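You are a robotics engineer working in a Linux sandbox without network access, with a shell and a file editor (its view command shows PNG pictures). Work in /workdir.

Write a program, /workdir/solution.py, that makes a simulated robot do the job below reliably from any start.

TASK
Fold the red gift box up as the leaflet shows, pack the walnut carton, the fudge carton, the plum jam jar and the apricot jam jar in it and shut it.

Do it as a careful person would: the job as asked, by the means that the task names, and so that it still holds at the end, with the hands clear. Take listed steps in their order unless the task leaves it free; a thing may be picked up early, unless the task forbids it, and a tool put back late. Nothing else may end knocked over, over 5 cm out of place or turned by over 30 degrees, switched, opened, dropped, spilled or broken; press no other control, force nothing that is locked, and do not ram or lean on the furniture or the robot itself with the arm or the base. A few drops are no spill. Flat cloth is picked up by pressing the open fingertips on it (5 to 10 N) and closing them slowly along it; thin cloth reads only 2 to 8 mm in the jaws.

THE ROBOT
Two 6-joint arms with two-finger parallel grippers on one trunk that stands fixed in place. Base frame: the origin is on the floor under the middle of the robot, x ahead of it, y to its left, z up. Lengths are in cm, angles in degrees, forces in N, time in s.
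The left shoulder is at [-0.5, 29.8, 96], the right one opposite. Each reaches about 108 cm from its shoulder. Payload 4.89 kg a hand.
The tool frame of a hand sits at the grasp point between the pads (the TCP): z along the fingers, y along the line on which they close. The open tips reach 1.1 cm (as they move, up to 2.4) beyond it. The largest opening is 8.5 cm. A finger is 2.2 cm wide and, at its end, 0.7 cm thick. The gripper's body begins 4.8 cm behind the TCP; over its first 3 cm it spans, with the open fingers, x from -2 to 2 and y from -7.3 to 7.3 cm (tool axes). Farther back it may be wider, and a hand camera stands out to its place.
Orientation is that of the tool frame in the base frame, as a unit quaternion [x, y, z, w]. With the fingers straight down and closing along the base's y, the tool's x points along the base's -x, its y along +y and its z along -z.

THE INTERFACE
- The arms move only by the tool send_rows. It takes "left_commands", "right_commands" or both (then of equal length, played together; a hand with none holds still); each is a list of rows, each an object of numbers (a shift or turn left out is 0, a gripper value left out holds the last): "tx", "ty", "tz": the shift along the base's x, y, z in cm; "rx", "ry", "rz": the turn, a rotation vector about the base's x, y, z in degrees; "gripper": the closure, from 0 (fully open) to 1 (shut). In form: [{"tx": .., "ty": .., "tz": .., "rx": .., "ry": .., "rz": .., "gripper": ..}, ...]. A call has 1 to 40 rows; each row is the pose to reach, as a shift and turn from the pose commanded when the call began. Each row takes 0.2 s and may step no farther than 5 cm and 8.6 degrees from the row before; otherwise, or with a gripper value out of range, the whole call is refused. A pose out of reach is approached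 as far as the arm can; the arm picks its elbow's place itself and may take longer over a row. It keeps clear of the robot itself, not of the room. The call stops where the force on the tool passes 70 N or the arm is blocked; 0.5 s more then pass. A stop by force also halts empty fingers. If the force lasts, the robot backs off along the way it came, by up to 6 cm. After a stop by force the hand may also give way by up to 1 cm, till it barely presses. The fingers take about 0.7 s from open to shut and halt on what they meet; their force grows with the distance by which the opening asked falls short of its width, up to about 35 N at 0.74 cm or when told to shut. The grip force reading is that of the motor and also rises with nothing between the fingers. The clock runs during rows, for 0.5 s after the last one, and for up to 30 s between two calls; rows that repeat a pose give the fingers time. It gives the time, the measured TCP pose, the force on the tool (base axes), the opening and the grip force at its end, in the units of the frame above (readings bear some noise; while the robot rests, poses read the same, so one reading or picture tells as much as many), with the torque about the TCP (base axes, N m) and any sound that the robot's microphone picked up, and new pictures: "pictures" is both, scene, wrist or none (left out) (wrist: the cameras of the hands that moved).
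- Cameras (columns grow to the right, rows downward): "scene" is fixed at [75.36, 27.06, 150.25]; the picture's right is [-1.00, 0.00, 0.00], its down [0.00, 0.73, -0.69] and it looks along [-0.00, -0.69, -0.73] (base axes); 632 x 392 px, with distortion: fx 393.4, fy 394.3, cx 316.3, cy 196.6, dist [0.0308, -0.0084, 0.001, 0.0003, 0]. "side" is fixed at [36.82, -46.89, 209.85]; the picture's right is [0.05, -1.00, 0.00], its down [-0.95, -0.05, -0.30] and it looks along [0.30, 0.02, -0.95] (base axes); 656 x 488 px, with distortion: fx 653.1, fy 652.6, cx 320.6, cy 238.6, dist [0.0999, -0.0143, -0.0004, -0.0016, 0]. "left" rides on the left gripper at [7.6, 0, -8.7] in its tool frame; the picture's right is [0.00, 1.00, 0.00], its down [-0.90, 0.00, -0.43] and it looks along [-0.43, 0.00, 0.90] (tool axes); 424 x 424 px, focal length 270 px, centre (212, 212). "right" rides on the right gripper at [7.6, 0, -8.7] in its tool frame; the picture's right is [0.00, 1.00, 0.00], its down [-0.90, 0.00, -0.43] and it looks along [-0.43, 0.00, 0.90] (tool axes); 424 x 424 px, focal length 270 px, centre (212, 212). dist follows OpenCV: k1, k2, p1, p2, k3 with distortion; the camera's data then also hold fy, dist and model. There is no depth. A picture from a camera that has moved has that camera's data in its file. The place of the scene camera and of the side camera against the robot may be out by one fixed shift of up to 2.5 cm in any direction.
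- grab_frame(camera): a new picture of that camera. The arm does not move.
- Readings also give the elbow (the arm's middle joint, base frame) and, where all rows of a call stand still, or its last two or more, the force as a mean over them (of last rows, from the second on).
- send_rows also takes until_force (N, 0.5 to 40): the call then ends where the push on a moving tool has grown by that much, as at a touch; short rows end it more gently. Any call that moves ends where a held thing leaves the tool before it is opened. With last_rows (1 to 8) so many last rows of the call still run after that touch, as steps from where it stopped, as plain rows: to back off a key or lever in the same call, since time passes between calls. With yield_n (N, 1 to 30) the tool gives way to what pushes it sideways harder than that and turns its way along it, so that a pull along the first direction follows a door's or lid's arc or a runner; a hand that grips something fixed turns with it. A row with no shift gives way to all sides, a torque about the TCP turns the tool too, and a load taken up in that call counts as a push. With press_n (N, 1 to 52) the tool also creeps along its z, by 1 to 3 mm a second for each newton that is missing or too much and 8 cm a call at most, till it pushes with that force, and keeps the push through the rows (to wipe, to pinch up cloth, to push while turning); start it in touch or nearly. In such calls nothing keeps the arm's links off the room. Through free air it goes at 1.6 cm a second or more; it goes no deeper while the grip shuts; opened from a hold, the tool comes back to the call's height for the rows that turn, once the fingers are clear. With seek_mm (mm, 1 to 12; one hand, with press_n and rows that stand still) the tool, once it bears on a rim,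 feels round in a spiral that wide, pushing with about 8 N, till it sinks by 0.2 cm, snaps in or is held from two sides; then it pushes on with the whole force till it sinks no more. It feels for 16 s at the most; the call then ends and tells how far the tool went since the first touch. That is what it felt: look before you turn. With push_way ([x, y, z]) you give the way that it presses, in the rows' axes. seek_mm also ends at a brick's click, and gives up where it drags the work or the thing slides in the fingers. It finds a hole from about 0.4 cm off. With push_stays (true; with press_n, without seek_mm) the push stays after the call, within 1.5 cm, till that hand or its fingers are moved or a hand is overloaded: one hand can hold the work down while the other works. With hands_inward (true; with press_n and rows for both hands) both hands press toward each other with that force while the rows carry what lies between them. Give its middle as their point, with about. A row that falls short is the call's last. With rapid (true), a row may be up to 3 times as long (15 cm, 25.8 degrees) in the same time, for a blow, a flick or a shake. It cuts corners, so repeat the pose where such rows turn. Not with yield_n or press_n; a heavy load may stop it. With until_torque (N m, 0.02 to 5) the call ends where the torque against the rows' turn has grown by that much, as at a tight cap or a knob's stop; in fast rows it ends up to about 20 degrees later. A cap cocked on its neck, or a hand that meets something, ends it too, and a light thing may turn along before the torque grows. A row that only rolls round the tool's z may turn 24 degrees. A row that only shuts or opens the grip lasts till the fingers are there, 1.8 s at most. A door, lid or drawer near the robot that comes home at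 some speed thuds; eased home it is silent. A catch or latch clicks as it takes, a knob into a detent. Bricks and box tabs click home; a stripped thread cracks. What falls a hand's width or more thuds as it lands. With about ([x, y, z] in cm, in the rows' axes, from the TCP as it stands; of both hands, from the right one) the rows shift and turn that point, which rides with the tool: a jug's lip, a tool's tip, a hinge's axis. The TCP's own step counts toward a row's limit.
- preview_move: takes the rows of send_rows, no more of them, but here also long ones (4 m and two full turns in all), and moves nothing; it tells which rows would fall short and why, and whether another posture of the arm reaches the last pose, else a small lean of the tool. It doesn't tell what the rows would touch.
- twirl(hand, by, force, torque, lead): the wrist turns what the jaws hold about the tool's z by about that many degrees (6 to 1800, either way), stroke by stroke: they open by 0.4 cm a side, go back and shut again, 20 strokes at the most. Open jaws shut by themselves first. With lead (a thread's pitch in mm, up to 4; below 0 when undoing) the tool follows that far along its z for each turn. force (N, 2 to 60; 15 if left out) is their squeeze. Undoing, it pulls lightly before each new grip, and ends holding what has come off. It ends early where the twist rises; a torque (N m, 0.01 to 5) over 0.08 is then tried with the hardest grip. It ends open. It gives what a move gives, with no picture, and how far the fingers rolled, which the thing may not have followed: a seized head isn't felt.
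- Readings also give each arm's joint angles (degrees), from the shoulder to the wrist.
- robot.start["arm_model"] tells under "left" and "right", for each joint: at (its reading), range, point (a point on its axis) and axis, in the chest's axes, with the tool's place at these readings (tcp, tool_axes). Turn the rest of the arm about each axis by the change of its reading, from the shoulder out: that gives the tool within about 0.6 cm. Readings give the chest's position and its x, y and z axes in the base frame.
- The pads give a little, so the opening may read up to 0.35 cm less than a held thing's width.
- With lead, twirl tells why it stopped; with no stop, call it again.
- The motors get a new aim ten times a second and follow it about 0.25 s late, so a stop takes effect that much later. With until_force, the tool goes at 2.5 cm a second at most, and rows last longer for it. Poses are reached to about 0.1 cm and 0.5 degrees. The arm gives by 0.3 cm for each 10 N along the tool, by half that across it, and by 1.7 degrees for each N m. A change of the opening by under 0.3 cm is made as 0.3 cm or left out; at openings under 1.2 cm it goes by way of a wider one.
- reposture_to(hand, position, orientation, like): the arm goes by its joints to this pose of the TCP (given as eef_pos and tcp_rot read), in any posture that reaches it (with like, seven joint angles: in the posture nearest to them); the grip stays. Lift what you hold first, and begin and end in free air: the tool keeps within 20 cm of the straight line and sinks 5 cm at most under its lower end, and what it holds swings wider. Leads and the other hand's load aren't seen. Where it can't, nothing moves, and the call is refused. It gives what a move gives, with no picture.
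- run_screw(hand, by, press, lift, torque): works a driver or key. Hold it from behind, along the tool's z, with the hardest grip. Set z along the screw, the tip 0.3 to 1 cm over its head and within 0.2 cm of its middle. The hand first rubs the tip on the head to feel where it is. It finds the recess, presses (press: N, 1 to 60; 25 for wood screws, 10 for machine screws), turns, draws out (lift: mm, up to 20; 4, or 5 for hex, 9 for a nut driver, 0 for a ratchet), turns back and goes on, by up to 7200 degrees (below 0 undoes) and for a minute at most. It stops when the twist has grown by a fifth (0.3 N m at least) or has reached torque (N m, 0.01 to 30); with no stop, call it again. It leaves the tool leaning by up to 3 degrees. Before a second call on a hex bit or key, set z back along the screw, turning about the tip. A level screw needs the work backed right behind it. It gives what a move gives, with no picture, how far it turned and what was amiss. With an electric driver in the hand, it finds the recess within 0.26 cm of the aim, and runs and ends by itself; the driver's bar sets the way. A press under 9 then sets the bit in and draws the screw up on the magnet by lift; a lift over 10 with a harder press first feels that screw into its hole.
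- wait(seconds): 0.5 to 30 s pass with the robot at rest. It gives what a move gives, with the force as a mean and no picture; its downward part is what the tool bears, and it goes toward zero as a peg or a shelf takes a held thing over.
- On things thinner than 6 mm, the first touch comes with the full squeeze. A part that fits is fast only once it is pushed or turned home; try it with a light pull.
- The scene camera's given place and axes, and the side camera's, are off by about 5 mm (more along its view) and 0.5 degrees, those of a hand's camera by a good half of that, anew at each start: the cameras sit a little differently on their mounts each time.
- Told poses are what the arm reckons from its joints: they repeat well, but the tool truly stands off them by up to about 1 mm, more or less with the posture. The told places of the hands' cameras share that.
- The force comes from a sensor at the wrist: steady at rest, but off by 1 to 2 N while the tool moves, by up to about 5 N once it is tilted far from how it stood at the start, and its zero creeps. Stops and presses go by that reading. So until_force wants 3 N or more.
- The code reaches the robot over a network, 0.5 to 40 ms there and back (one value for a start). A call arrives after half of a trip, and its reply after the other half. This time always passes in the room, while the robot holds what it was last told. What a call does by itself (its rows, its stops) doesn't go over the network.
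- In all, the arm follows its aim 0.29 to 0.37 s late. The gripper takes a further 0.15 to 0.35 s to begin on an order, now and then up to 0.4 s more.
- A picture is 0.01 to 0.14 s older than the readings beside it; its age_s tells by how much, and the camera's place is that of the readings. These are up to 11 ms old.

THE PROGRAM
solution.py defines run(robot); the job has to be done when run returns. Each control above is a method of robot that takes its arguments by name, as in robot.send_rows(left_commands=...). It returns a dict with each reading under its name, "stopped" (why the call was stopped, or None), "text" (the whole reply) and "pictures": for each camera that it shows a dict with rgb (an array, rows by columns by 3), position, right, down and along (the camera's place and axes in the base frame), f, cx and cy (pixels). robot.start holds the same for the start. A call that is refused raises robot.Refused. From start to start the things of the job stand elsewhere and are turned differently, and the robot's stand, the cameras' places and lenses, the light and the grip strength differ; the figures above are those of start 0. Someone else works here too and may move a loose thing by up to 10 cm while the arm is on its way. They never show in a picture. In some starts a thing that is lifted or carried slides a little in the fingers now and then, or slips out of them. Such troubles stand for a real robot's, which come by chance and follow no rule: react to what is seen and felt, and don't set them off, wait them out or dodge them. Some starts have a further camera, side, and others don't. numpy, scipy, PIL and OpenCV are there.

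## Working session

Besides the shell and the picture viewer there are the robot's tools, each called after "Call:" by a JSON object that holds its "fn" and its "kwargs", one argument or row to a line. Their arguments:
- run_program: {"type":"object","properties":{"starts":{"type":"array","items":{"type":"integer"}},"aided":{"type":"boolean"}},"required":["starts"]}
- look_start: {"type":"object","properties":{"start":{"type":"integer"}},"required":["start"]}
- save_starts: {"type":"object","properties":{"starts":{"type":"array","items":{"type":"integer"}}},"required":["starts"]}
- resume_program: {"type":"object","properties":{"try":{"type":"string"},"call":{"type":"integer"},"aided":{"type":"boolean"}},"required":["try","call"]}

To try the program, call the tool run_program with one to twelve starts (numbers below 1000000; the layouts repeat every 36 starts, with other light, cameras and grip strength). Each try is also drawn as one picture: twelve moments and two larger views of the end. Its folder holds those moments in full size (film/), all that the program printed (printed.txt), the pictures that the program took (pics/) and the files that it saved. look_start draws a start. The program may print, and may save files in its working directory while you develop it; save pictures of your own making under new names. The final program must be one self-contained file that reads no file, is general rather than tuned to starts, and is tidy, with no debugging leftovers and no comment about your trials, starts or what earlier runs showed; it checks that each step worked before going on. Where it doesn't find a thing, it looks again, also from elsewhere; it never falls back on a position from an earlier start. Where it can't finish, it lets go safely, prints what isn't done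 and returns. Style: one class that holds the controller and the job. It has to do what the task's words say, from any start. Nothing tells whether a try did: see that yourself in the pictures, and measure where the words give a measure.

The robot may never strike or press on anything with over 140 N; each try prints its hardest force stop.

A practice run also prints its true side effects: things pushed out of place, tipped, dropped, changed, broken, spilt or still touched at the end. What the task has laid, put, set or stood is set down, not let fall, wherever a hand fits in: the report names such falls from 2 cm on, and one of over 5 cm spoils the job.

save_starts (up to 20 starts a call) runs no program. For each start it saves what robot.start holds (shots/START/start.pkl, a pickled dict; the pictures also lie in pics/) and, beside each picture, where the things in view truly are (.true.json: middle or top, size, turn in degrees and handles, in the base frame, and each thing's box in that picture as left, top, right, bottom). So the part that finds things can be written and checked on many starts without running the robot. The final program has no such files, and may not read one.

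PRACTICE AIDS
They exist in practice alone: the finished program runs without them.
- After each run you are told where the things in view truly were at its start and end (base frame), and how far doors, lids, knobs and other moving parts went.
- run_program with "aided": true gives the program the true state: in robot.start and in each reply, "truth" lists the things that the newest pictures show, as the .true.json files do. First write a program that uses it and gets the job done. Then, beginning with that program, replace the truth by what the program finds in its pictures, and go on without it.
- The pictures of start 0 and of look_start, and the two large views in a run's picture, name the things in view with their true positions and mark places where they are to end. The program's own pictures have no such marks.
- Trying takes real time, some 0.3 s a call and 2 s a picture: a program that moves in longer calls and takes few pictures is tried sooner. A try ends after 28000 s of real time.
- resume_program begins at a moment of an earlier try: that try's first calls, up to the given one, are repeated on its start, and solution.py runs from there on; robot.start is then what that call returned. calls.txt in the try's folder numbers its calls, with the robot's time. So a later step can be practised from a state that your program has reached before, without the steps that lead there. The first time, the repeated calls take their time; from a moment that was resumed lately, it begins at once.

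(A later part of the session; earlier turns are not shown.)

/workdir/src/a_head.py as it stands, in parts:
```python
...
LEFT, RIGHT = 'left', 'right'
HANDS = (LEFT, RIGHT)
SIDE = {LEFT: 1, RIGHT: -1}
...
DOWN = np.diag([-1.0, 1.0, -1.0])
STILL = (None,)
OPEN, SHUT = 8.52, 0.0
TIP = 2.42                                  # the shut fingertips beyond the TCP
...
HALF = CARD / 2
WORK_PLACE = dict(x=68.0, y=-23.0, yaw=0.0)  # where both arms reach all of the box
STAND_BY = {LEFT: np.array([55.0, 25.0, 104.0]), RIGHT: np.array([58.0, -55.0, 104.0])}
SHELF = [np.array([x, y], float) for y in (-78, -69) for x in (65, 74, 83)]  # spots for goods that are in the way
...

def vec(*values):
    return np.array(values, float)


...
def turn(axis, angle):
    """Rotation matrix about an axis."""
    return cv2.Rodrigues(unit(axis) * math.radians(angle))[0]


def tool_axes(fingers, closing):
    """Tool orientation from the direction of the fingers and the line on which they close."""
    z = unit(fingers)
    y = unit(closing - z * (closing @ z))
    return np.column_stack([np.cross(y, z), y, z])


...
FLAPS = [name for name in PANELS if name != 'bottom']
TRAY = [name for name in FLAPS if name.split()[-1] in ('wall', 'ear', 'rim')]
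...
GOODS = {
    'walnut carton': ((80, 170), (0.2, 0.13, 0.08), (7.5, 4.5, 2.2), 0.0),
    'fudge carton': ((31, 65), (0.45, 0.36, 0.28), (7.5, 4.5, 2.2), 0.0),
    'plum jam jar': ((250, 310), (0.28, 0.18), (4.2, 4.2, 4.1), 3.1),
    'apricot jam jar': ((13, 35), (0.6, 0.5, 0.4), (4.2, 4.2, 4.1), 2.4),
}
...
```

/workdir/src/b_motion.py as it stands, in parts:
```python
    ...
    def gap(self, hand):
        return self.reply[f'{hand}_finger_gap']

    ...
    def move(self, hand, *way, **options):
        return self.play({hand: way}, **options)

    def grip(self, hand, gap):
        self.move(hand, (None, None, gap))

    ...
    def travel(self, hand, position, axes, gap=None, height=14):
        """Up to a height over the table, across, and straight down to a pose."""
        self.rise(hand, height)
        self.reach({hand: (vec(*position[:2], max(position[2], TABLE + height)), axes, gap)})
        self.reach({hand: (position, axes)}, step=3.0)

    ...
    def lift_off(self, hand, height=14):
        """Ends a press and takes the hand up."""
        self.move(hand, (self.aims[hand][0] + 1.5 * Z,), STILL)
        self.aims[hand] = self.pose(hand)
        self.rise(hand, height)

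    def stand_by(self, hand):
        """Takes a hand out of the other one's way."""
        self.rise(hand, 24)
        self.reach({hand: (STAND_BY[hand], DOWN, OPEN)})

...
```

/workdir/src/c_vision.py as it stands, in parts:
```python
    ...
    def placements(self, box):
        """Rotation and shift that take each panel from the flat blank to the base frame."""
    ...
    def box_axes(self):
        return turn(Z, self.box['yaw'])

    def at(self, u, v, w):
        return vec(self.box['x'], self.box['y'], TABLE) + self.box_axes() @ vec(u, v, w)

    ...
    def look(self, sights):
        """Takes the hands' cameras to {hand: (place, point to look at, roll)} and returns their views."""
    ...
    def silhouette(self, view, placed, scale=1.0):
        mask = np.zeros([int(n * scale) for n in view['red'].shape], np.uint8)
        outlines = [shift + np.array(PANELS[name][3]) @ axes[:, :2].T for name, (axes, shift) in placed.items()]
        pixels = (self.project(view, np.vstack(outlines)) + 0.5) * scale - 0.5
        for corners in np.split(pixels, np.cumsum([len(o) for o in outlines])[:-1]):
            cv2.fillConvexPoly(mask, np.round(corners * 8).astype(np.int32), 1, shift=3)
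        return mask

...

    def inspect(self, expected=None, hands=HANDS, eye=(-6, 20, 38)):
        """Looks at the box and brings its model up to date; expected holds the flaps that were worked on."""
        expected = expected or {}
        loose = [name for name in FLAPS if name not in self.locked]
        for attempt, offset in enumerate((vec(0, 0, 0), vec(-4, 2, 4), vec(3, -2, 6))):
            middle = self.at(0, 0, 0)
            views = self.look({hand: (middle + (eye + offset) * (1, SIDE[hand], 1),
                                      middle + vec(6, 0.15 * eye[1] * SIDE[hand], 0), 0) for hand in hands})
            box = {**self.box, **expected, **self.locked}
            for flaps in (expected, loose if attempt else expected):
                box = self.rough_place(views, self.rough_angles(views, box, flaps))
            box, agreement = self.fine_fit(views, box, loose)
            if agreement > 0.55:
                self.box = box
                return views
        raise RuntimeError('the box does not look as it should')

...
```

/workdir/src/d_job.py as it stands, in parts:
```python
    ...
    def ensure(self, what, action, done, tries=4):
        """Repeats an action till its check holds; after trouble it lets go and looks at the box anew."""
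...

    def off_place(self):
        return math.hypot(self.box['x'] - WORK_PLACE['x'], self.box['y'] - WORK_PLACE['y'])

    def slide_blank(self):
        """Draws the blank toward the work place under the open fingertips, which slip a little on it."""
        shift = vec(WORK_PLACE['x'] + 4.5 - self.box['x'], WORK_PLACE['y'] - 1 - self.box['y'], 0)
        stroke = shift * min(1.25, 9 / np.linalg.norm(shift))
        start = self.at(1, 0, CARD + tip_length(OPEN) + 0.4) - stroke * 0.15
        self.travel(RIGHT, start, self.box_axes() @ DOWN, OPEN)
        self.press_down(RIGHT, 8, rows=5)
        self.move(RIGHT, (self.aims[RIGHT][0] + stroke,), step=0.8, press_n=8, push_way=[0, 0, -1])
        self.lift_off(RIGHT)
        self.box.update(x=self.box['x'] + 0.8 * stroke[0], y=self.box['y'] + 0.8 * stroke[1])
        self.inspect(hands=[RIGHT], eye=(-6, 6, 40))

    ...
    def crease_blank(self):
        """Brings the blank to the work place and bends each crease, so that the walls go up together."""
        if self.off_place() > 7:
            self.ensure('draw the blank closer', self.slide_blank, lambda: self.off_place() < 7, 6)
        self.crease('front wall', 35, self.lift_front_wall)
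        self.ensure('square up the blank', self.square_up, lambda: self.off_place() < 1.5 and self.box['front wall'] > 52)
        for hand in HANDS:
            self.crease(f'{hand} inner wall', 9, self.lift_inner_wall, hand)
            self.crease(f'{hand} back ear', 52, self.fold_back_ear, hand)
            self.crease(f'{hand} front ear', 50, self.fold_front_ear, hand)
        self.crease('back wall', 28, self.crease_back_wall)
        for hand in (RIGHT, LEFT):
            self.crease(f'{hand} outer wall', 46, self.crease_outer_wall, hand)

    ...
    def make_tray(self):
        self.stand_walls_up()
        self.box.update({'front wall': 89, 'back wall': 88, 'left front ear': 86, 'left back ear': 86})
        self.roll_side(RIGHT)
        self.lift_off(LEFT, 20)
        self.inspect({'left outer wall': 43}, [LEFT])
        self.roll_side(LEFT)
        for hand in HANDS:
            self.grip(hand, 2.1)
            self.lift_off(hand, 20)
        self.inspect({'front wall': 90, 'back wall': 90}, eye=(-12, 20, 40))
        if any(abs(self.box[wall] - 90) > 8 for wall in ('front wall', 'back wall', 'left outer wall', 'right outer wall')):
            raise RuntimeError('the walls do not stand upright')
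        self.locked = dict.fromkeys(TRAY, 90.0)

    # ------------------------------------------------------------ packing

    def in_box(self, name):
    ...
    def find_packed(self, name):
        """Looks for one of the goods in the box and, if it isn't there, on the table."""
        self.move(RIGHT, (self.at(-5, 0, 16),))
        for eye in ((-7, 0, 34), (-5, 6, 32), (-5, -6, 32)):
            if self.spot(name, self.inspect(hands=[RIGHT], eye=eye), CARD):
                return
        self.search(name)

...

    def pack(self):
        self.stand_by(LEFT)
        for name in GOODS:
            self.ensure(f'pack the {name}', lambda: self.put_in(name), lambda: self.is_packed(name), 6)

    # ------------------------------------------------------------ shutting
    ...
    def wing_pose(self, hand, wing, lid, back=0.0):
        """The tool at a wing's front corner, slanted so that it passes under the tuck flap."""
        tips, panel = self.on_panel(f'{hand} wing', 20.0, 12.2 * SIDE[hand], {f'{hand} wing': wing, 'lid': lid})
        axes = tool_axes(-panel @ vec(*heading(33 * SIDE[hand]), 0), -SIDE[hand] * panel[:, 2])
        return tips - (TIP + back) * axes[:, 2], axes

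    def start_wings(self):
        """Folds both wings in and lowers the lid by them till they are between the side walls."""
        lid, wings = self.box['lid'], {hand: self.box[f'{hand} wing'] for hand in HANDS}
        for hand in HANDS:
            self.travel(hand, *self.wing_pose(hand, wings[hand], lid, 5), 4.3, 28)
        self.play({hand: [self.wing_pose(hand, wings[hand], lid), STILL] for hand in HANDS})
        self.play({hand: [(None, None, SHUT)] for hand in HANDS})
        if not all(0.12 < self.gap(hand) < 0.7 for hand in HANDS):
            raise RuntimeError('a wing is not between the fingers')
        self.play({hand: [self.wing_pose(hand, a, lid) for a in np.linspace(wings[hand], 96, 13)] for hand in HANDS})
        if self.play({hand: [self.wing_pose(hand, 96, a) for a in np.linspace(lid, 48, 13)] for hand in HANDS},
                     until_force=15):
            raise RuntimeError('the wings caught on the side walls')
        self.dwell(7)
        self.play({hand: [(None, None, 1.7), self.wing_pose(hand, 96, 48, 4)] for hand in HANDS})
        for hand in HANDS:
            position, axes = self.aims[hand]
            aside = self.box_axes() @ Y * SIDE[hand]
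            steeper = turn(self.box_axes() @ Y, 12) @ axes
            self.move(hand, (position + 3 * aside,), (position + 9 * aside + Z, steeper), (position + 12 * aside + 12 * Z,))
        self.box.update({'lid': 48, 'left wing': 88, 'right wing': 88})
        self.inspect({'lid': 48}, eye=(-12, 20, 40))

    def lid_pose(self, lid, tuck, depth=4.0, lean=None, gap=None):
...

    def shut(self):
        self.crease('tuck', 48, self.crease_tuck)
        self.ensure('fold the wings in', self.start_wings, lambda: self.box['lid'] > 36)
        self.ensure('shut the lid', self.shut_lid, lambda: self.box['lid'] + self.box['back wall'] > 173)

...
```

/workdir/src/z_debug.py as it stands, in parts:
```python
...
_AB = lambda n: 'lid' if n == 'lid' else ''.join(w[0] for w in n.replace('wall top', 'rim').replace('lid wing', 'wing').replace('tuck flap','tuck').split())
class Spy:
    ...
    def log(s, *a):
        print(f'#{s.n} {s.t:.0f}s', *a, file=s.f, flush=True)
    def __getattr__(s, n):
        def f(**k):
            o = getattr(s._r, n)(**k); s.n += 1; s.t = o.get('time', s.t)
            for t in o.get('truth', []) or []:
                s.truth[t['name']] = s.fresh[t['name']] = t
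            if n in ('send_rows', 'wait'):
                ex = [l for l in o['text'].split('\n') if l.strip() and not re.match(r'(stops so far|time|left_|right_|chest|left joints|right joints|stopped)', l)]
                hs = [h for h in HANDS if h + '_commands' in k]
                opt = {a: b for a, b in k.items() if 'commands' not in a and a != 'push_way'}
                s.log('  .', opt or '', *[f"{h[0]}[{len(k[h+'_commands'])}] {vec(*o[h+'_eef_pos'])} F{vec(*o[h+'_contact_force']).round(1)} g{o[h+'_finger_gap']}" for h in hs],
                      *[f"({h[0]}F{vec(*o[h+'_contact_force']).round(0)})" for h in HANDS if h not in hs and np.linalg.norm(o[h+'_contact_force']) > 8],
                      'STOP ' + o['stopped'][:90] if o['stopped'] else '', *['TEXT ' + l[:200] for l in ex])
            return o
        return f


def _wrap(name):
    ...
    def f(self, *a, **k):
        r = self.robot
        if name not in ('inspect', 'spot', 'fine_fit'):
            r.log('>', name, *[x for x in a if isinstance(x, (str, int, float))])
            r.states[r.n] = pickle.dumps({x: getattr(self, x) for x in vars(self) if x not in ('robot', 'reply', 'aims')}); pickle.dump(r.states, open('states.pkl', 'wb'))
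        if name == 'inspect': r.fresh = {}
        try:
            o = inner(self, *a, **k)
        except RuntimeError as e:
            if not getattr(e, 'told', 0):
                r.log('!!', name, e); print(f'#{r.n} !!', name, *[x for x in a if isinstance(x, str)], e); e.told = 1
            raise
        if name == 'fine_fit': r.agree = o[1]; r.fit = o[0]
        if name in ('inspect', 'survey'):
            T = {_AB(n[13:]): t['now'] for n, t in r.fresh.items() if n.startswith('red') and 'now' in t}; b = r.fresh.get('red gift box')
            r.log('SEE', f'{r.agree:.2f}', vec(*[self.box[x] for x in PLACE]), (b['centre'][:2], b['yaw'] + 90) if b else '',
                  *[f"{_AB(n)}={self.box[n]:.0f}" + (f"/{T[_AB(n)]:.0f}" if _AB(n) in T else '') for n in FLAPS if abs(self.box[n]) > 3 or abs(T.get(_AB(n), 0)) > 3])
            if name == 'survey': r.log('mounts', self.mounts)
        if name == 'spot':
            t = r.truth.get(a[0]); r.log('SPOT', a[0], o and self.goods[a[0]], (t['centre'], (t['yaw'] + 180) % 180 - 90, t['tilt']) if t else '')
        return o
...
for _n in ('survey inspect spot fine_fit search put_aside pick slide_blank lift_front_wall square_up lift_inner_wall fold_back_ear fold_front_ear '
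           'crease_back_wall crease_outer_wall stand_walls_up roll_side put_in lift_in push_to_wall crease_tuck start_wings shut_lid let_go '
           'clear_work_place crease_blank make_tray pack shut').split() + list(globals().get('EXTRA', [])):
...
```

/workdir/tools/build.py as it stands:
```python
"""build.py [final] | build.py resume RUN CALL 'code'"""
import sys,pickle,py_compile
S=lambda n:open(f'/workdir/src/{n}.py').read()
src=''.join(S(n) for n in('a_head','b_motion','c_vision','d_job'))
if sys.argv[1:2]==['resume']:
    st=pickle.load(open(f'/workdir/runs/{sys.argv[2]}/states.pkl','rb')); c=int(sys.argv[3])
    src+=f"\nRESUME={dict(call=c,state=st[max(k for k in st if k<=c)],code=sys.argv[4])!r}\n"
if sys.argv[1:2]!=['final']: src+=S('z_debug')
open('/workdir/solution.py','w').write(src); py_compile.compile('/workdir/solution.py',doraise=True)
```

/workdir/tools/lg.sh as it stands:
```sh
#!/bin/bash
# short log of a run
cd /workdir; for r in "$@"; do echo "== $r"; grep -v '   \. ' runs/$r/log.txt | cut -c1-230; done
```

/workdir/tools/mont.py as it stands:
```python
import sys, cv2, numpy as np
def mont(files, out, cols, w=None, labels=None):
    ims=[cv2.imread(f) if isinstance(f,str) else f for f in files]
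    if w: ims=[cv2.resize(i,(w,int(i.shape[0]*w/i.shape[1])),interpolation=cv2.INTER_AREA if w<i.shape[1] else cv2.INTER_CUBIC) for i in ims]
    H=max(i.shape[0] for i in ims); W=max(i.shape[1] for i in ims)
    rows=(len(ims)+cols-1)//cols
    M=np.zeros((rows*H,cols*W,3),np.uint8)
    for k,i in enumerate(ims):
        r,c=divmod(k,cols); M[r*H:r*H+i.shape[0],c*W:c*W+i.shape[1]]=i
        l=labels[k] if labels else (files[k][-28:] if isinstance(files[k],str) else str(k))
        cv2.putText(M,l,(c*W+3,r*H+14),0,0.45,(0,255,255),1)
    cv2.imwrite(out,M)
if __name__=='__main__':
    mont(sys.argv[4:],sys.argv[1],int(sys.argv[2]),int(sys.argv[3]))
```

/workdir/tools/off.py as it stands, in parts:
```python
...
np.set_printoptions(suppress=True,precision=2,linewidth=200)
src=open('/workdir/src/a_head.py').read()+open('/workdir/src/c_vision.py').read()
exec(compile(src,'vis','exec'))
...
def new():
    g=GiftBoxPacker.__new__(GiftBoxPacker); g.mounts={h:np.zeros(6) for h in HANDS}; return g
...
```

```bash
cd /workdir; python3 - <<'EOF'
p='src/a_head.py'; s=open(p).read()
s=s.replace("""WORK_PLACE = dict(x=68.0, y=-23.0, yaw=0.0)  # where both arms reach all of the box
""","""WORK_PLACE = dict(x=68.0, y=-23.0, yaw=0.0)  # where both arms reach all of the blank
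TRAY_PLACE = dict(x=73.0, y=-22.0, yaw=0.0)  # where both have room in front of the lid
""")
open(p,'w').write(s)
p='src/d_job.py'; s=open(p).read()
s=s.replace("""    def off_place(self):
        return math.hypot(self.box['x'] - WORK_PLACE['x'], self.box['y'] - WORK_PLACE['y'])
""","""    def off_place(self, place=WORK_PLACE):
        return math.hypot(self.box['x'] - place['x'], self.box['y'] - place['y'])

    def in_place(self, place):
        return self.off_place(place) < 1.5 and abs(self.box['yaw'] - place['yaw']) < 5
""")
s=s.replace("lambda: self.off_place() < 1.5 and self.box['front wall'] > 52)","lambda: self.in_place(WORK_PLACE) and self.box['front wall'] > 52)")
s=s.replace("""    # ------------------------------------------------------------ packing
""","""    def move_tray(self):
        \"\"\"Takes the tray by its right wall to its place.\"\"\"
        def on_wall():
            axes = self.box_axes() @ turn(Y, -20) @ DOWN
            return self.at(-1, -9.47, 4.5) - TIP * axes[:, 2], axes

        position, axes = on_wall()
        self.travel(RIGHT, position + 4 * Z, axes, 3.6, 22)
        if self.move(RIGHT, (position,), until_force=6):
            raise RuntimeError('the fingers met the rim')
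        self.grip(RIGHT, SHUT)
        if not 0.5 < self.gap(RIGHT) < 1.4:
            raise RuntimeError('the right wall is not between the fingers')
        self.box.update(TRAY_PLACE)
        self.move(RIGHT, on_wall(), STILL, step=1.0, twist=3.0)
        self.grip(RIGHT, 2.6)
        self.lift_off(RIGHT, 20)
        self.inspect(eye=FRONT_EYE)

    def place_tray(self):
        if not self.in_place(TRAY_PLACE):
            self.ensure('bring the box to its place', self.move_tray, lambda: self.in_place(TRAY_PLACE))

    # ------------------------------------------------------------ packing
""")
s=s.replace("eye=(-12, 20, 40)","eye=FRONT_EYE")
s=s.replace("""    def pack(self):
        self.stand_by(LEFT)
        for name in GOODS:
""","""    def pack(self):
        for name in GOODS:
            self.place_tray()
            self.stand_by(LEFT)
""")
s=s.replace("""        lid, wings = self.box['lid'], {hand: self.box[f'{hand} wing'] for hand in HANDS}
""","""        lid = self.box['lid']
        wings = {hand: self.box[f'{hand} wing'] if lid < 10 else 76 for hand in HANDS}
""")
s=s.replace("""    def shut(self):
""","""    def shut(self):
        self.place_tray()
""")
open(p,'w').write(s)
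p='src/a_head.py'; s=open(p).read()
s=s.replace("""

def vec(*values):""","""FRONT_EYE = (-19, 20, 36)  # from the box to a camera that sees it from ahead and aside


def vec(*values):""",1)
open(p,'w').write(s)
EOF
sed -i 's/put_in lift_in/put_in move_tray lift_in/' src/z_debug.py
python3 tools/build.py resume 041_start3 480 'g.shut(); g.stand_by(LEFT); g.stand_by(RIGHT)'
```

```text
(no output)
```

Call:
{"fn": "resume_program", "kwargs": {
  "try": "041_start3",
  "call": 480,
  "aided": true
}}

```text
start 3: the program crashed; ended at 995 s after 85 calls; force stops 0; side effects: none; picture: runs/042_start3/film.png
truly, at the start (base frame, cm): red gift box middle [80.0, -30.9, 74.1], turned -91.0 degrees; walnut carton middle [101.9, -11.8, 75.1], turned -87.0 degrees; red gift box inside top [80.4, -30.9, 74.3], turned -91.0 degrees; fudge carton middle [91.0, -53.1, 75.1], turned -90.0 degrees; plum jam jar middle [70.9, -0.2, 76.0], turned -69.0 degrees; apricot jam jar middle [73.4, -59.3, 76.0], turned -103.0 degrees; jar lid middle [72.5, 12.0, 75.3], turned 0.0 degrees; airlock cap middle [83.5, 8.5, 74.8], turned 0.0 degrees; red gift box left inner wall middle [80.2, -10.5, 74.1], turned to 0.0 degrees (shut 90.0, open 0.0); airlock float middle [83.5, 15.5, 75.7], turned 0.0 degrees; red gift box right front ear middle [70.6, -43.0, 74.1], turned to -0.0 degrees (shut 90.0, open 0.0); red gift box left front ear middle [70.8, -18.5, 74.1], turned to -0.0 degrees (shut 90.0, open 0.0); red gift box left wall top middle [80.1, -14.1, 74.1], turned to 0.0 degrees (shut 90.0, open 0.0); sauerkraut jar middle [77.5, 27.0, 80.2], turned -90.0 degrees; red gift box front wall middle [70.6, -30.8, 74.1], turned to 0.0 degrees (shut 90.0,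 open 0.0); red gift box left outer wall middle [80.1, -17.7, 74.1], turned to 0.0 degrees (shut 90.0, open 0.0)
truly, at the end (base frame, cm): red gift box middle [67.2, -22.8, 74.1], turned -86.0 degrees; walnut carton middle [65.6, -17.6, 75.4], turned -85.0 degrees; red gift box inside top [67.6, -22.8, 74.3], turned -86.0 degrees; fudge carton middle [67.4, -27.9, 75.4], turned -84.0 degrees; plum jam jar middle [70.3, -22.5, 76.3], turned -95.0 degrees; apricot jam jar middle [66.8, -64.7, 76.0], turned -112.0 degrees; red gift box tuck flap middle [64.7, -23.0, 91.5], turned to 59.1 degrees (shut 90.0, open 0.0); red gift box left lid wing middle [67.5, -13.8, 85.0], turned to 82.9 degrees (shut 90.0, open 0.0); red gift box right lid wing middle [68.9, -31.7, 85.0], turned to 83.6 degrees (shut 90.0, open 0.0); red gift box left wall top middle [66.5, -13.3, 80.7], turned to 94.5 degrees (shut 90.0, open 0.0); red gift box right wall top middle [67.9, -32.3, 80.7], turned to 91.1 degrees (shut 90.0, open 0.0); red gift box lid middle [70.4, -22.6, 86.0], turned to 26.8 degrees (shut 90.0, open 0.0); red gift box left outer wall middle [66.4, -13.0, 77.5], turned to 89.6 degrees (shut 90.0, open 0.0); red gift box left inner wall middle [66.5, -13.7, 77.4], turned to 84.8 degrees (shut 90.0, open 0.0); red gift box right outer wall middle [68.0, -32.6, 77.5], turned to 89.6 degrees (shut 90.0, open 0.0); red gift box right inner wall middle [67.9, -31.9, 77.5], turned to 88.3 degrees (shut 90.0, open 0.0)
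truly, parts that move: red gift box left inner wall turns from 90 (shut) to 0 (open) degrees: 0 at the start, 0 to 86.4 on the way, 84.8 at the end; red gift box right front ear turns from 90 (shut) to 0 (open) degrees: -0 at the start, -0 to -0 on the way, -0 at the end; red gift box left front ear turns from 90 (shut) to 0 (open) degrees: -0 at the start, -0 to -0 on the way, -0 at the end; red gift box left wall top turns from 90 (shut) to 0 (open) degrees: 0 at the start, 0 to 94.5 on the way, 94.5 at the end; red gift box front wall turns from 90 (shut) to 0 (open) degrees: 0 at the start, 0 to 90.2 on the way, 90.2 at the end; red gift box left outer wall turns from 90 (shut) to 0 (open) degrees: 0 at the start, 0 to 89.6 on the way, 89.6 at the end; red gift box tuck flap turns from 90 (shut) to 0 (open) degrees: -0 at the start, -0 to 102.7 on the way, 59.1 at the end; red gift box right lid wing turns from 90 (shut) to 0 (open) degrees: -0.3 at the start, -0.3 to 95.8 on the way, 83.6 at the end
#565 !! shut could not fold the wings in: the check failed
Traceback (most recent call last):
  File "solution.py", line 1199, in run
    r.n = RESUME['call']; vars(g).update(pickle.loads(RESUME['state'])); exec(RESUME['code'], {**globals(), 'g': g, 'r': r})
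                                                                         ~~~~^^^^^^^^^^^^^^^^^^^^^^^^^^^^^^^^^^^^^^^^^^^^^^^
  File "<string>", line 1, in <module>
  File "solution.py", line 1172, in f
    o = inner(self, *a, **k)
  File "solution.py", line 1105, in shut
    self.ensure('fold the wings in', self.start_wings, lambda: self.box['lid'] > 36)
    ~~~~~~~~~~~^^^^^^^^^^^^^^^^^^^^^^^^^^^^^^^^^^^^^^^^^^^^^^^^^^^^^^^^^^^^^^^^^^^^^
  File "solution.py", line 585, in ensure
    raise RuntimeError(f'could not {what}: {trouble}')
RuntimeError: could not fold the wings in: the check failed
```

```bash
cd /workdir; tools/lg.sh 042_start3 | sed 's/lfe=.*riw=90[/0-9]*//' | head -40; awk '/> start_wings/{f=1} f' runs/042_start3/log.txt | grep '   \. ' | head -18 | cut -c1-260; grep -n -i 'left the\|slip' runs/042_start3/calls.txt runs/041_start3/calls.txt | head; sed -n '465,475p' runs/042_start3/calls.txt | cut -c1-200
```

```text
== 042_start3
#480 0s > shut
#480 0s > move_tray
#492 838s SEE 0.88 [ 72.69 -22.07   0.2 ] ([72.7, -22.0], 0.0) fw=90/90 bw=90/89 
#492 838s > crease_tuck
#502 858s SEE 0.84 [ 72.78 -22.12   0.25] ([72.8, -22.0], 0.0) fw=90 bw=90 t=89/60 
#502 858s > start_wings
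#517 893s SEE 0.75 [ 71.98 -22.31   1.17] ([72.0, -22.2], 1.0) fw=90 bw=90 lid=26/24 t=89/60  rw=89/82
#517 893s > start_wings
#532 928s SEE 0.83 [ 70.86 -22.45   2.36] ([70.9, -22.4], 2.0) fw=90 bw=90 lid=26/24 t=58/59  rw=84/82
#532 928s > start_wings
#547 961s SEE 0.82 [ 69.66 -22.6    3.04] ([69.7, -22.5], 3.0) fw=90 bw=90 lid=26/24 t=56/59  rw=83/81
#547 961s > start_wings
#565 995s SEE 0.83 [ 67.2  -22.85   4.61] ([67.2, -22.8], 4.0) fw=90 bw=90 lid=29/27 t=56/59  rw=97/84
#565 995s !! shut could not fold the wings in: the check failed
#503 862s   .  l[11] [ 79.14  -5.87 101.98] F[2.  1.3 2.7] g4.33 
#504 863s   .  l[4] [79.18 -5.85 94.27] F[1.9 0.8 3.2] g4.33 
#505 866s   .  r[11] [ 79.09 -38.3  102.03] F[0.8 1.3 0.4] g4.28 
#506 867s   .  r[4] [ 79.11 -38.32  94.25] F[1.  1.4 0.6] g4.28 
#507 868s   .  l[3] [79.13 -8.58 89.99] F[2.2 1.5 3.5] g4.33 r[3] [ 79.08 -35.57  90.01] F[0.4 0.9 0.5] g4.28 
#508 870s   .  l[1] [79.13 -8.58 90.  ] F[2.2 1.3 3. ] g0.28 r[1] [ 79.08 -35.58  90.01] F[1.  1.1 0.4] g0.28 
#509 874s   .  l[13] [ 74.4  -13.85  90.19] F[ 1.1 -0.1  1.8] g0.28 r[13] [ 74.42 -30.31  90.24] F[-0.5  0.9 -1.2] g0.33 
#510 878s   . {'until_force': 15} l[13] [ 68.76 -13.9   83.47] F[4.  1.4 6.7] g0.28 r[13] [ 68.74 -30.34  83.44] F[-2.9  0.4 -1.3] g0.28 
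#511 886s   . {'seconds': 7} 
#512 887s   .  l[2] [ 64.83 -14.14  84.03] F[2.8 1.2 2.6] g1.68 r[2] [ 64.83 -30.06  84.09] F[-4.1  0.6 -1.6] g1.68 
#513 889s   .  l[6] [64.75 -2.11 96.  ] F[2.6 1.4 2.1] g1.68 
#514 891s   .  r[6] [ 64.87 -42.11  96.07] F[-3.9  0.5 -1.6] g1.68 
#515 893s   .  l[10] [ 62.21  -6.11 103.25] F[0.9 1.  2.2] g8.47 r[10] [ 62.15 -38.08 103.31] F[0.5 1.1 0.3] g8.47 
#518 896s   .  l[8] [ 65.46 -11.87 101.97] F[2.3 1.7 2.5] g4.28 
#519 898s   .  l[6] [ 65.45 -11.89  89.67] F[2.  1.1 3. ] g4.28 
#520 900s   .  r[8] [ 65.81 -32.89 102.04] F[-3.3  0.5 -1.8] g4.28 
#521 902s   .  r[6] [ 65.77 -32.91  89.66] F[-3.3  0.6 -1.1] g4.28 
#522 903s   .  l[3] [ 69.66 -12.47  87.  ] F[2.2 1.9 2.6] g4.28 r[3] [ 70.05 -32.22  87.04] F[-2.8  0.7 -1.5] g4.28 
465 798.5 s send_rows
466 798.5 s grab_frame
467 799.8 s send_rows
468 801.9 s send_rows
469 804.0 s send_rows
470 806.1 s send_rows
471 809.8 s send_rows
472 813.4 s send_rows
473 815.3 s send_rows
474 816.7 s send_rows
475 817.8 s send_rows
```

```bash
cd /workdir; grep -i 'lid' runs/034_start0/printed.txt | cut -c1-200 | tail -22; cat > tools/t6.py <<'EOF'
from off import *
g=new()
def mkview(hand,eye,target):
    axes=tool_axes(vec(*target)-eye,Y)@turn(Z,90)
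    return dict(hand=hand,position=eye,axes=axes,f=270,centre=vec(211.5,211.5),red=np.zeros((424,424),bool),blind=np.zeros((424,424),bool))
base=dict.fromkeys(FLAPS,0.)|dict.fromkeys(TRAY,90.)|TRAY_PLACE
W=lambda a:{'left wing':a,'right wing':a}
tests=[(dict(tuck=60),dict(tuck=45)),(dict(tuck=60),dict(tuck=75)),(dict(tuck=60),dict(tuck=90)),(dict(tuck=60),dict(tuck=60)|W(15)),(dict(tuck=60,lid=25)|W(82),dict(tuck=60,lid=25)|W(60)),(dict(tuck=60,lid=25)|W(82),dict(tuck=60,lid=35)|W(82)),
(dict(tuck=90,lid=88)|W(88),dict(tuck=90,lid=78)|W(88)),(dict(tuck=90,lid=88)|W(88),dict(tuck=60,lid=88)|W(88))]
for eye in [(-12,20,40),(-19,20,36),(-6,20,38),(0,24,34),(-4,28,30),(4,20,38),(-8,26,32),(-22,10,30),(-6,30,26)]:
    m=vec(73,-22,74); out=[]
    for a,b in tests:
        n=0
        for h in HANDS:
            v=mkview(h,m+vec(*eye)*(1,SIDE[h],1),m+vec(6,.15*eye[1]*SIDE[h],0))
            n+=(g.silhouette(v,g.placements(base|a))!=g.silhouette(v,g.placements(base|b))).sum()
        out.append(int(n))
    print(eye,out)
EOF
cd tools; python3 t6.py; python3 mont.py ../view/a.png 4 420 $(ls ../runs/042_start3/pics/*.png | sed -n '3,10p'); ls ../runs/042_start3/pics/*.png | head -12
```

```text
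 SEE tuck begun #8 ([69.6, -23.5, 74.1], -1.0, 0) bw=90 fw=90 lwt=88 lid=8 rbe=90 riw=90 row=90 rwt=89 tf=4
 SEE lid #24 ([69.7, -23.5, 74.1], -1.0, 0) liw=91 llw=96 low=90 lwt=88 lid=46 riw=90 rlw=95 row=90 rwt=89 tf=61
 SEE 50 #36 ([69.8, -23.5, 74.1], -1.0, 0) fw=90 liw=91 llw=89 low=90 lwt=88 lid=48 riw=90 rlw=88 rwt=89 tf=61
 SEE folded #39 ([69.8, -23.5, 74.1], -1.0, 0) fw=90 liw=91 llw=89 low=90 lwt=88 lid=54 riw=90 rlw=88 rwt=89 tf=109
 SEE entered #42 ([69.8, -23.5, 74.1], -1.0, 0) fw=90 liw=91 llw=89 low=90 lwt=88 lid=66 riw=90 rlw=89 rwt=89 tf=106
 SEE shut #45 ([69.8, -23.5, 74.1], -1.0, 0) fw=89 liw=91 llw=89 low=90 lwt=88 lid=88 riw=90 rlw=89 rwt=89 tf=92
 SEE free #48 ([69.8, -23.5, 74.1], -1.0, 0) fw=89 liw=91 llw=89 low=90 lwt=89 lid=88 riw=90 rlw=89 rwt=89 tf=92
  SNAP 1 r None bw=91 fw=89 liw=91 llw=89 low=90 lwt=89 lid=88 rfe=90 riw=90 rlw=89 row=90 rwt=89 tf=92
(-12, 20, 40) [397, 567, 905, 1862, 0, 4713, 412, 3346]
(-19, 20, 36) [2826, 282, 196, 1664, 566, 6793, 263, 2857]
(-6, 20, 38) [1461, 2003, 2898, 1959, 0, 4510, 1276, 4168]
(0, 24, 34) [3834, 2414, 3226, 2020, 0, 6004, 532, 2517]
(-4, 28, 30) [1563, 2196, 3571, 3135, 0, 5432, 1125, 3100]
(4, 20, 38) [2379, 1282, 1790, 910, 0, 5210, 753, 1793]
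(-8, 26, 32) [1240, 1319, 2073, 2757, 0, 6915, 1235, 3785]
(-22, 10, 30) [6550, 3621, 3448, 1747, 2775, 8935, 222, 3719]
(-6, 30, 26) [2945, 1200, 1801, 3610, 541, 9101, 1593, 3382]
../runs/042_start3/pics/538_right.png
../runs/042_start3/pics/550_left.png
../runs/042_start3/pics/551_right.png
../runs/042_start3/pics/560_left.png
../runs/042_start3/pics/561_right.png
../runs/042_start3/pics/576_left.png
../runs/042_start3/pics/577_right.png
../runs/042_start3/pics/592_left.png
../runs/042_start3/pics/593_right.png
../runs/042_start3/pics/607_left.png
../runs/042_start3/pics/608_right.png
../runs/042_start3/pics/623_left.png
```

View /workdir/view/a.png

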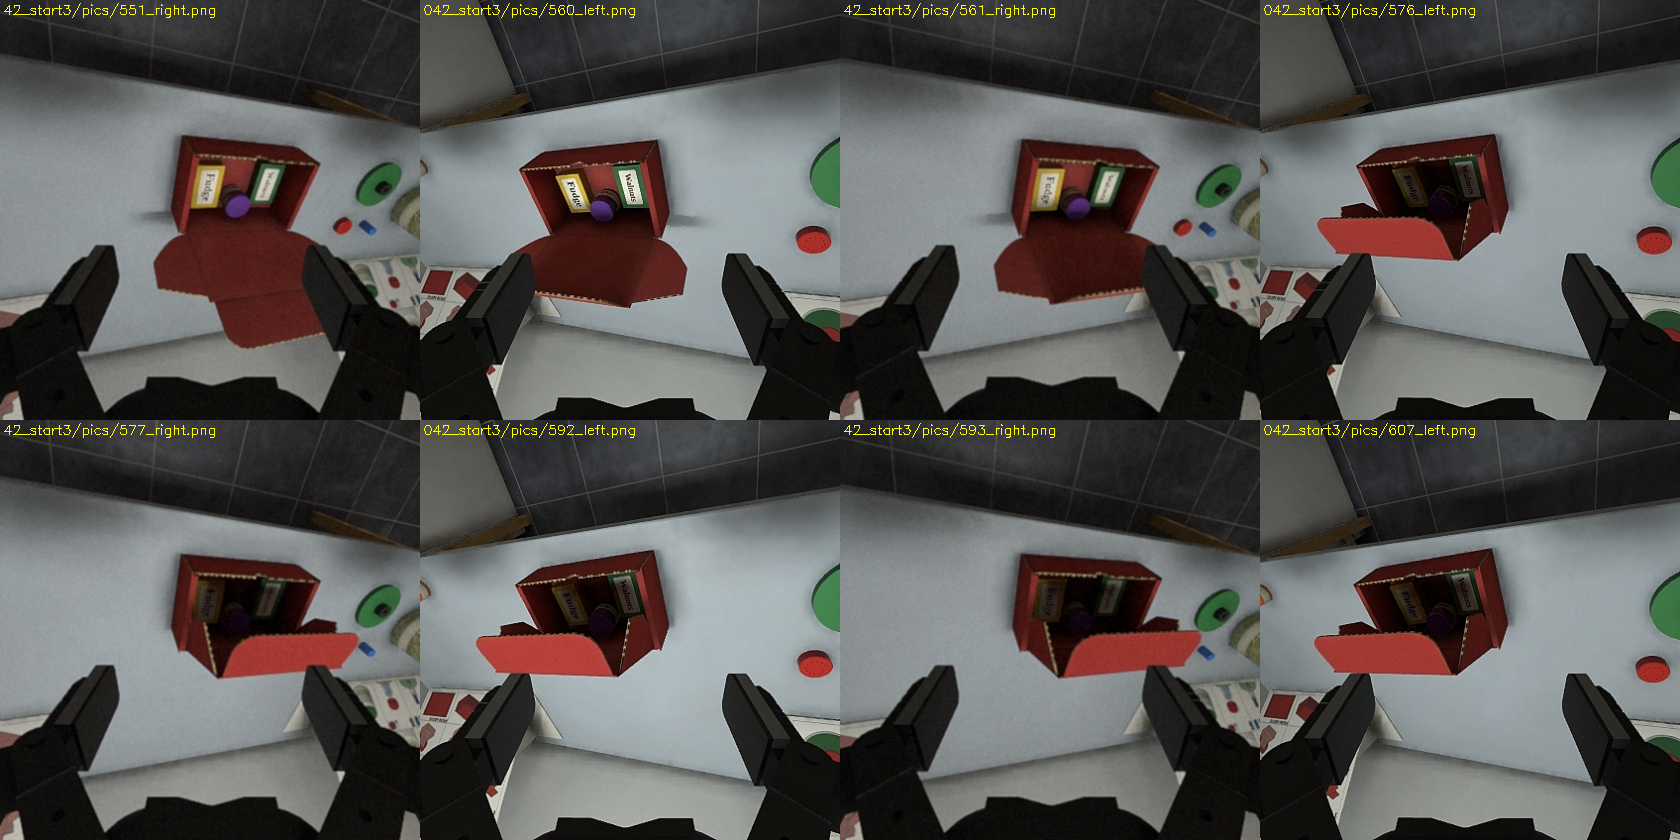

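```bash
cd /workdir; python3 - <<'EOF'
p='src/a_head.py'; s=open(p).read()
s=s.replace("""FRONT_EYE = (-19, 20, 36)  # from the box to a camera that sees it from ahead and aside
""","""
# Where the hands' cameras go, from the middle of the box, to see its flaps.
BLANK_EYES = {LEFT: (-6, 20, 38), RIGHT: (-6, -20, 38)}
TRAY_EYES = {LEFT: (-12, 20, 40), RIGHT: (-12, -20, 40)}
LID_EYES = {LEFT: (-7, 26, 33), RIGHT: (-22, -8, 32)}
""")
open(p,'w').write(s)
p='src/c_vision.py'; s=open(p).read()
s=s.replace("def inspect(self, expected=None, hands=HANDS, eye=(-6, 20, 38)):","def inspect(self, expected=None, eyes=None):")
s=s.replace("""        expected = expected or {}
        loose""","""        expected, eyes = expected or {}, eyes or (LID_EYES if self.locked else BLANK_EYES)
        loose""")
s=s.replace("""            views = self.look({hand: (middle + (eye + offset) * (1, SIDE[hand], 1),
                                      middle + vec(6, 0.15 * eye[1] * SIDE[hand], 0), 0) for hand in hands})
""","""            views = self.look({hand: (middle + eye + offset * (1, SIDE[hand], 1), middle + vec(6, 0.15 * eye[1], 0), 0)
                               for hand, eye in eyes.items()})
""")
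open(p,'w').write(s)
p='src/d_job.py'; s=open(p).read()
s=s.replace("self.inspect(hands=[RIGHT], eye=(-6, 6, 40))","self.inspect(eyes={RIGHT: (-6, -6, 40)})")
s=s.replace("self.inspect({'left outer wall': 43}, [LEFT])","self.inspect({'left outer wall': 43}, {LEFT: BLANK_EYES[LEFT]})")
s=s.replace("self.inspect({'front wall': 90, 'back wall': 90}, eye=FRONT_EYE)","self.inspect({'front wall': 90, 'back wall': 90}, TRAY_EYES)")
s=s.replace("self.inspect(eye=FRONT_EYE)","self.inspect()")
s=s.replace(", eye=FRONT_EYE)",")")
s=s.replace("self.inspect(hands=[RIGHT], eye=eye)","self.inspect(eyes={RIGHT: eye})")
s=s.replace("np.linspace(lid, 48, 13)","np.linspace(lid, 50, 13)")
s=s.replace("[(None, None, 1.7), self.wing_pose(hand, 96, 48, 4)]","[(None, None, 2.6), STILL, self.wing_pose(hand, 96, 50, 4)]")
s=s.replace("""        self.box.update({'lid': 48, 'left wing': 88, 'right wing': 88})
        self.inspect({'lid': 48})
""","""        self.inspect({'lid': 26, 'left wing': 82, 'right wing': 82})

    def wings_are_in(self):
        return self.box['lid'] > 17 and all(self.box[f'{hand} wing'] > 68 for hand in HANDS)
""")
s=s.replace("self.start_wings, lambda: self.box['lid'] > 36)","self.start_wings, self.wings_are_in)")
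s=s.replace("lambda: self.box['lid'] + self.box['back wall'] > 173)","lambda: self.box['lid'] > 83)")
open(p,'w').write(s)
p='src/z_debug.py'; s=open(p).read()
s=s.replace("for n in FLAPS if abs(self.box[n]) > 3 or abs(T.get(_AB(n), 0)) > 3]","for n in FLAPS if n not in self.locked and (abs(self.box[n]) > 3 or abs(T.get(_AB(n), 0)) > 3)]")
s=s.replace("""            return o
        return f
""","""            if o.get('stopped') and 'left the tool' in o['stopped']: s.log('LEFT-TOOL')
            return o
        return f
""",1)
open(p,'w').write(s)
EOF
python3 tools/build.py resume 042_start3 492 'g.shut(); g.stand_by(LEFT); g.stand_by(RIGHT)'
```

```text
(no output)
```

Call:
{"fn": "resume_program", "kwargs": {
  "try": "042_start3",
  "call": 492,
  "aided": true
}}

```text
start 3: the program crashed; ended at 1084 s after 122 calls; force stops 0; side effects: none; picture: runs/043_start3/film.png
truly, at the start (base frame, cm): red gift box middle [80.0, -30.9, 74.1], turned -91.0 degrees; walnut carton middle [101.9, -11.8, 75.1], turned -87.0 degrees; red gift box inside top [80.4, -30.9, 74.3], turned -91.0 degrees; fudge carton middle [91.0, -53.1, 75.1], turned -90.0 degrees; plum jam jar middle [70.9, -0.2, 76.0], turned -69.0 degrees; apricot jam jar middle [73.4, -59.3, 76.0], turned -103.0 degrees; jar lid middle [72.5, 12.0, 75.3], turned 0.0 degrees; airlock cap middle [83.5, 8.5, 74.8], turned 0.0 degrees; red gift box left inner wall middle [80.2, -10.5, 74.1], turned to 0.0 degrees (shut 90.0, open 0.0); airlock float middle [83.5, 15.5, 75.7], turned 0.0 degrees; red gift box right front ear middle [70.6, -43.0, 74.1], turned to -0.0 degrees (shut 90.0, open 0.0); red gift box left front ear middle [70.8, -18.5, 74.1], turned to -0.0 degrees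 (shut 90.0, open 0.0); red gift box left wall top middle [80.1, -14.1, 74.1], turned to 0.0 degrees (shut 90.0, open 0.0); sauerkraut jar middle [77.5, 27.0, 80.2], turned -90.0 degrees; red gift box front wall middle [70.6, -30.8, 74.1], turned to 0.0 degrees (shut 90.0, open 0.0); red gift box left outer wall middle [80.1, -17.7, 74.1], turned to 0.0 degrees (shut 90.0, open 0.0)
truly, at the end (base frame, cm): red gift box middle [72.2, -22.6, 74.1], turned -95.0 degrees; walnut carton middle [72.2, -17.4, 75.4], turned -94.0 degrees; apricot jam jar middle [66.8, -64.7, 76.0], turned -112.0 degrees; red gift box tuck flap middle [64.7, -22.0, 83.6], turned to 54.6 degrees (shut 90.0, open 0.0); red gift box left wall top middle [73.0, -13.2, 80.7], turned to 93.9 degrees (shut 90.0, open 0.0); red gift box left lid wing middle [72.4, -13.9, 80.7], turned to 88.5 degrees (shut 90.0, open 0.0); red gift box lid middle [72.7, -22.7, 83.0], turned to 67.2 degrees (shut 90.0, open 0.0); red gift box right lid wing middle [71.0, -31.3, 80.7], turned to 88.6 degrees (shut 90.0, open 0.0); red gift box right wall top middle [71.5, -32.1, 80.8], turned to 88.5 degrees (shut 90.0, open 0.0); red gift box left outer wall middle [73.0, -12.8, 77.5], turned to 89.6 degrees (shut 90.0, open 0.0); red gift box front wall middle [66.1, -22.2, 77.4], turned to 90.9 degrees (shut 90.0, open 0.0); red gift box left inner wall middle [72.9, -13.5, 77.5], turned to 85.6 degrees (shut 90.0, open 0.0); red gift box right outer wall middle [71.4, -32.5, 77.5], turned to 89.6 degrees (shut 90.0, open 0.0); jar lid middle [72.7, 12.0, 75.3], turned 0.0 degrees; airlock cap middle [83.5, 8.5, 74.8], turned 0.0 degrees; red gift box back wall middle [78.3, -23.1, 77.5], turned to 91.2 degrees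 (shut 90.0, open 0.0)
truly, parts that move: red gift box left inner wall turns from 90 (shut) to 0 (open) degrees: 0 at the start, 0 to 86.4 on the way, 85.6 at the end; red gift box right front ear turns from 90 (shut) to 0 (open) degrees: -0 at the start, -0 to 89.6 on the way, 89.6 at the end; red gift box left front ear turns from 90 (shut) to 0 (open) degrees: -0 at the start, -0 to -0 on the way, -0 at the end; red gift box left wall top turns from 90 (shut) to 0 (open) degrees: 0 at the start, 0 to 94.9 on the way, 93.9 at the end; red gift box front wall turns from 90 (shut) to 0 (open) degrees: 0 at the start, 0 to 91 on the way, 90.9 at the end; red gift box left outer wall turns from 90 (shut) to 0 (open) degrees: 0 at the start, 0 to 90.4 on the way, 89.6 at the end; red gift box right lid wing turns from 90 (shut) to 0 (open) degrees: -0.3 at the start, -0.3 to 96.5 on the way, 88.6 at the end; red gift box tuck flap turns from 90 (shut) to 0 (open) degrees: -0 at the start, -0 to 116.3 on the way, 54.6 at the end
#534 !! shut_lid the lid caught on the way
#560 !! shut_lid the lid caught on the way
#614 !! shut could not shut the lid: the lid caught on the way
Traceback (most recent call last):
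  File "solution.py", line 1206, in run
    r.n = RESUME['call']; vars(g).update(pickle.loads(RESUME['state'])); exec(RESUME['code'], {**globals(), 'g': g, 'r': r})
                                                                         ~~~~^^^^^^^^^^^^^^^^^^^^^^^^^^^^^^^^^^^^^^^^^^^^^^^
  File "<string>", line 1, in <module>
  File "solution.py", line 1179, in f
    o = inner(self, *a, **k)
  File "solution.py", line 1112, in shut
    self.ensure('shut the lid', self.shut_lid, lambda: self.box['lid'] > 83)
    ~~~~~~~~~~~^^^^^^^^^^^^^^^^^^^^^^^^^^^^^^^^^^^^^^^^^^^^^^^^^^^^^^^^^^^^^
  File "solution.py", line 589, in ensure
    raise RuntimeError(f'could not {what}: {trouble}')
RuntimeError: could not shut the lid: the lid caught on the way
```

```bash
cd /workdir; tools/lg.sh 043_start3 | head -40; awk '/> shut_lid/{f=1} f' runs/043_start3/log.txt | grep '   \. ' | head -18 | cut -c1-200
```

```text
== 043_start3
#492 0s > shut
#492 0s > crease_tuck
#502 858s SEE 0.67 [ 72.78 -22.13   0.5 ] ([72.8, -22.0], 0.0) t=64/60
#502 858s > start_wings
#523 900s SEE 0.67 [ 72.76 -22.2    1.07] ([72.8, -22.1], 1.0) lid=28/26 t=57/60 lw=87/83 rw=96/84
#523 900s > shut_lid
#534 925s !! shut_lid the lid caught on the way
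#534 925s > let_go
#540 937s LEFT-TOOL
#548 948s SEE 0.73 [ 71.68 -22.63  -4.73] ([71.9, -22.5], -5.0) lid=48/47 t=60/61 lw=87/88 rw=95/88
#548 948s > shut_lid
#560 974s !! shut_lid the lid caught on the way
#560 974s > let_go
#566 984s LEFT-TOOL
#572 994s SEE 0.76 [ 71.78 -22.69  -4.77] ([72.0, -22.6], -5.0) lid=47/47 t=64/65 lw=86/88 rw=95/88
#572 994s > shut_lid
#592 1038s SEE 0.63 [ 71.8  -22.74  -4.92] ([72.0, -22.6], -5.0) lid=67/66 t=55/55 lw=86/88 rw=94/89
#592 1038s > shut_lid
#614 1084s SEE 0.62 [ 71.98 -22.74  -4.53] ([72.2, -22.6], -5.0) lid=68/67 t=55/55 lw=85/88 rw=93/89
#614 1084s !! shut could not shut the lid: the lid caught on the way
#524 903s   .  l[11] [68.91 -8.45 96.04] F[1.9 1.5 1.5] g0.0 
#525 905s   .  l[4] [68.97 -8.47 88.26] F[1.6 1.2 1.9] g0.0 
#526 906s   .  l[4] [ 69.04 -11.08  83.4 ] F[1.4 0.9 1.7] g0.0 
#527 908s   . {'press_n': 30, 'push_stays': True} l[8] [ 69.05 -11.07  82.86] F[-3.4  2.7 29.8] g0.0 
#528 909s   .  r[1] [ 60.31 -28.33 100.99] F[0.1 1.1 0. ] g8.53 (lF[-4.  3. 29.]) 
#529 912s   .  r[12] [ 70.87 -25.21 101.02] F[0.7 1.  0. ] g8.53 (lF[-3.  3. 30.]) 
#530 914s   .  r[5] [ 70.91 -25.27  90.49] F[1.1 0.6 1.1] g8.53 (lF[-3.  3. 30.]) 
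#531 916s   . {'until_force': 18} r[3] [ 67.62 -25.26  88.1 ] F[1.8 1.9 2.7] g8.53 (lF[-2.  2. 29.]) 
#532 920s   . {'until_force': 18} r[15] [ 68.37 -25.43  87.05] F[ 3.7 -2.7  7.2] g5.75 (lF[-1.  4. 29.]) 
#533 922s   . {'until_force': 18} r[5] [ 67.5  -25.37  86.02] F[-2.2 -4.4 16. ] g6.0 (lF[-0.  3. 28.]) 
#534 925s   . {'until_force': 18} r[9] [ 65.92 -25.21  83.52] F[ 1.9 -0.5 10.7] g8.35 (lF[-1.  3. 30.]) STOP stopped in row 9 (right hand): the force on the tool changed by as much as was asked; the 
#535 927s   .  r[1] [ 65.67 -25.21  82.9 ] F[-2.8 -1.   3.1] g8.6 (lF[-2.  4. 31.]) 
#536 928s   .  r[2] [ 65.69 -25.21  84.32] F[-0.4  0.7  0. ] g8.53 (lF[-2.  4. 31.]) 
#537 930s   .  r[5] [ 65.74 -25.14 101.95] F[-0.5  0.6 -0.5] g8.53 (lF[-2.  4. 31.]) 
#538 934s   .  r[13] [ 58.08 -54.95 103.95] F[1.  0.9 0. ] g8.53 (lF[-2.  4. 31.]) 
#539 935s   .  l[1] [ 69.17 -11.08  82.72] F[ 0.5  1.1 28. ] g1.45 
#540 937s   .  l[2] [ 69.1  -11.04  82.9 ] F[3.  0.7 5. ] g1.25 STOP stopped in row 2 (left hand): the held thing left the tool; the commanded pose is now the 
#541 937s   .  l[1] [ 69.14 -11.06  84.24] F[1.9 1.2 2.1] g1.55 
```

```bash
cd /workdir; cat dev/e17.py | tail -60; ls runs/043_start3/pics/*.png; python3 tools/mont.py view/a.png 4 420 $(ls runs/043_start3/pics/*.png | sed -n '2,9p')
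```

```text
def run(robot):
    d=Job(robot); d.up(R_,104); d.see('side','scene')
    d.crease_tuck(); d.wings(); d.anchor(); d.shut(); d.unhold(L_,92); d.away(L_)
    d.aim(R_,V(52,-40,104),d.B(0,0,5)); d.snap(R_,'r')
runs/043_start3/pics/552_right.png
runs/043_start3/pics/561_left.png
runs/043_start3/pics/562_right.png
runs/043_start3/pics/583_left.png
runs/043_start3/pics/584_right.png
runs/043_start3/pics/609_left.png
runs/043_start3/pics/610_right.png
runs/043_start3/pics/634_left.png
runs/043_start3/pics/635_right.png
runs/043_start3/pics/655_left.png
runs/043_start3/pics/656_right.png
runs/043_start3/pics/678_left.png
runs/043_start3/pics/679_right.png
```

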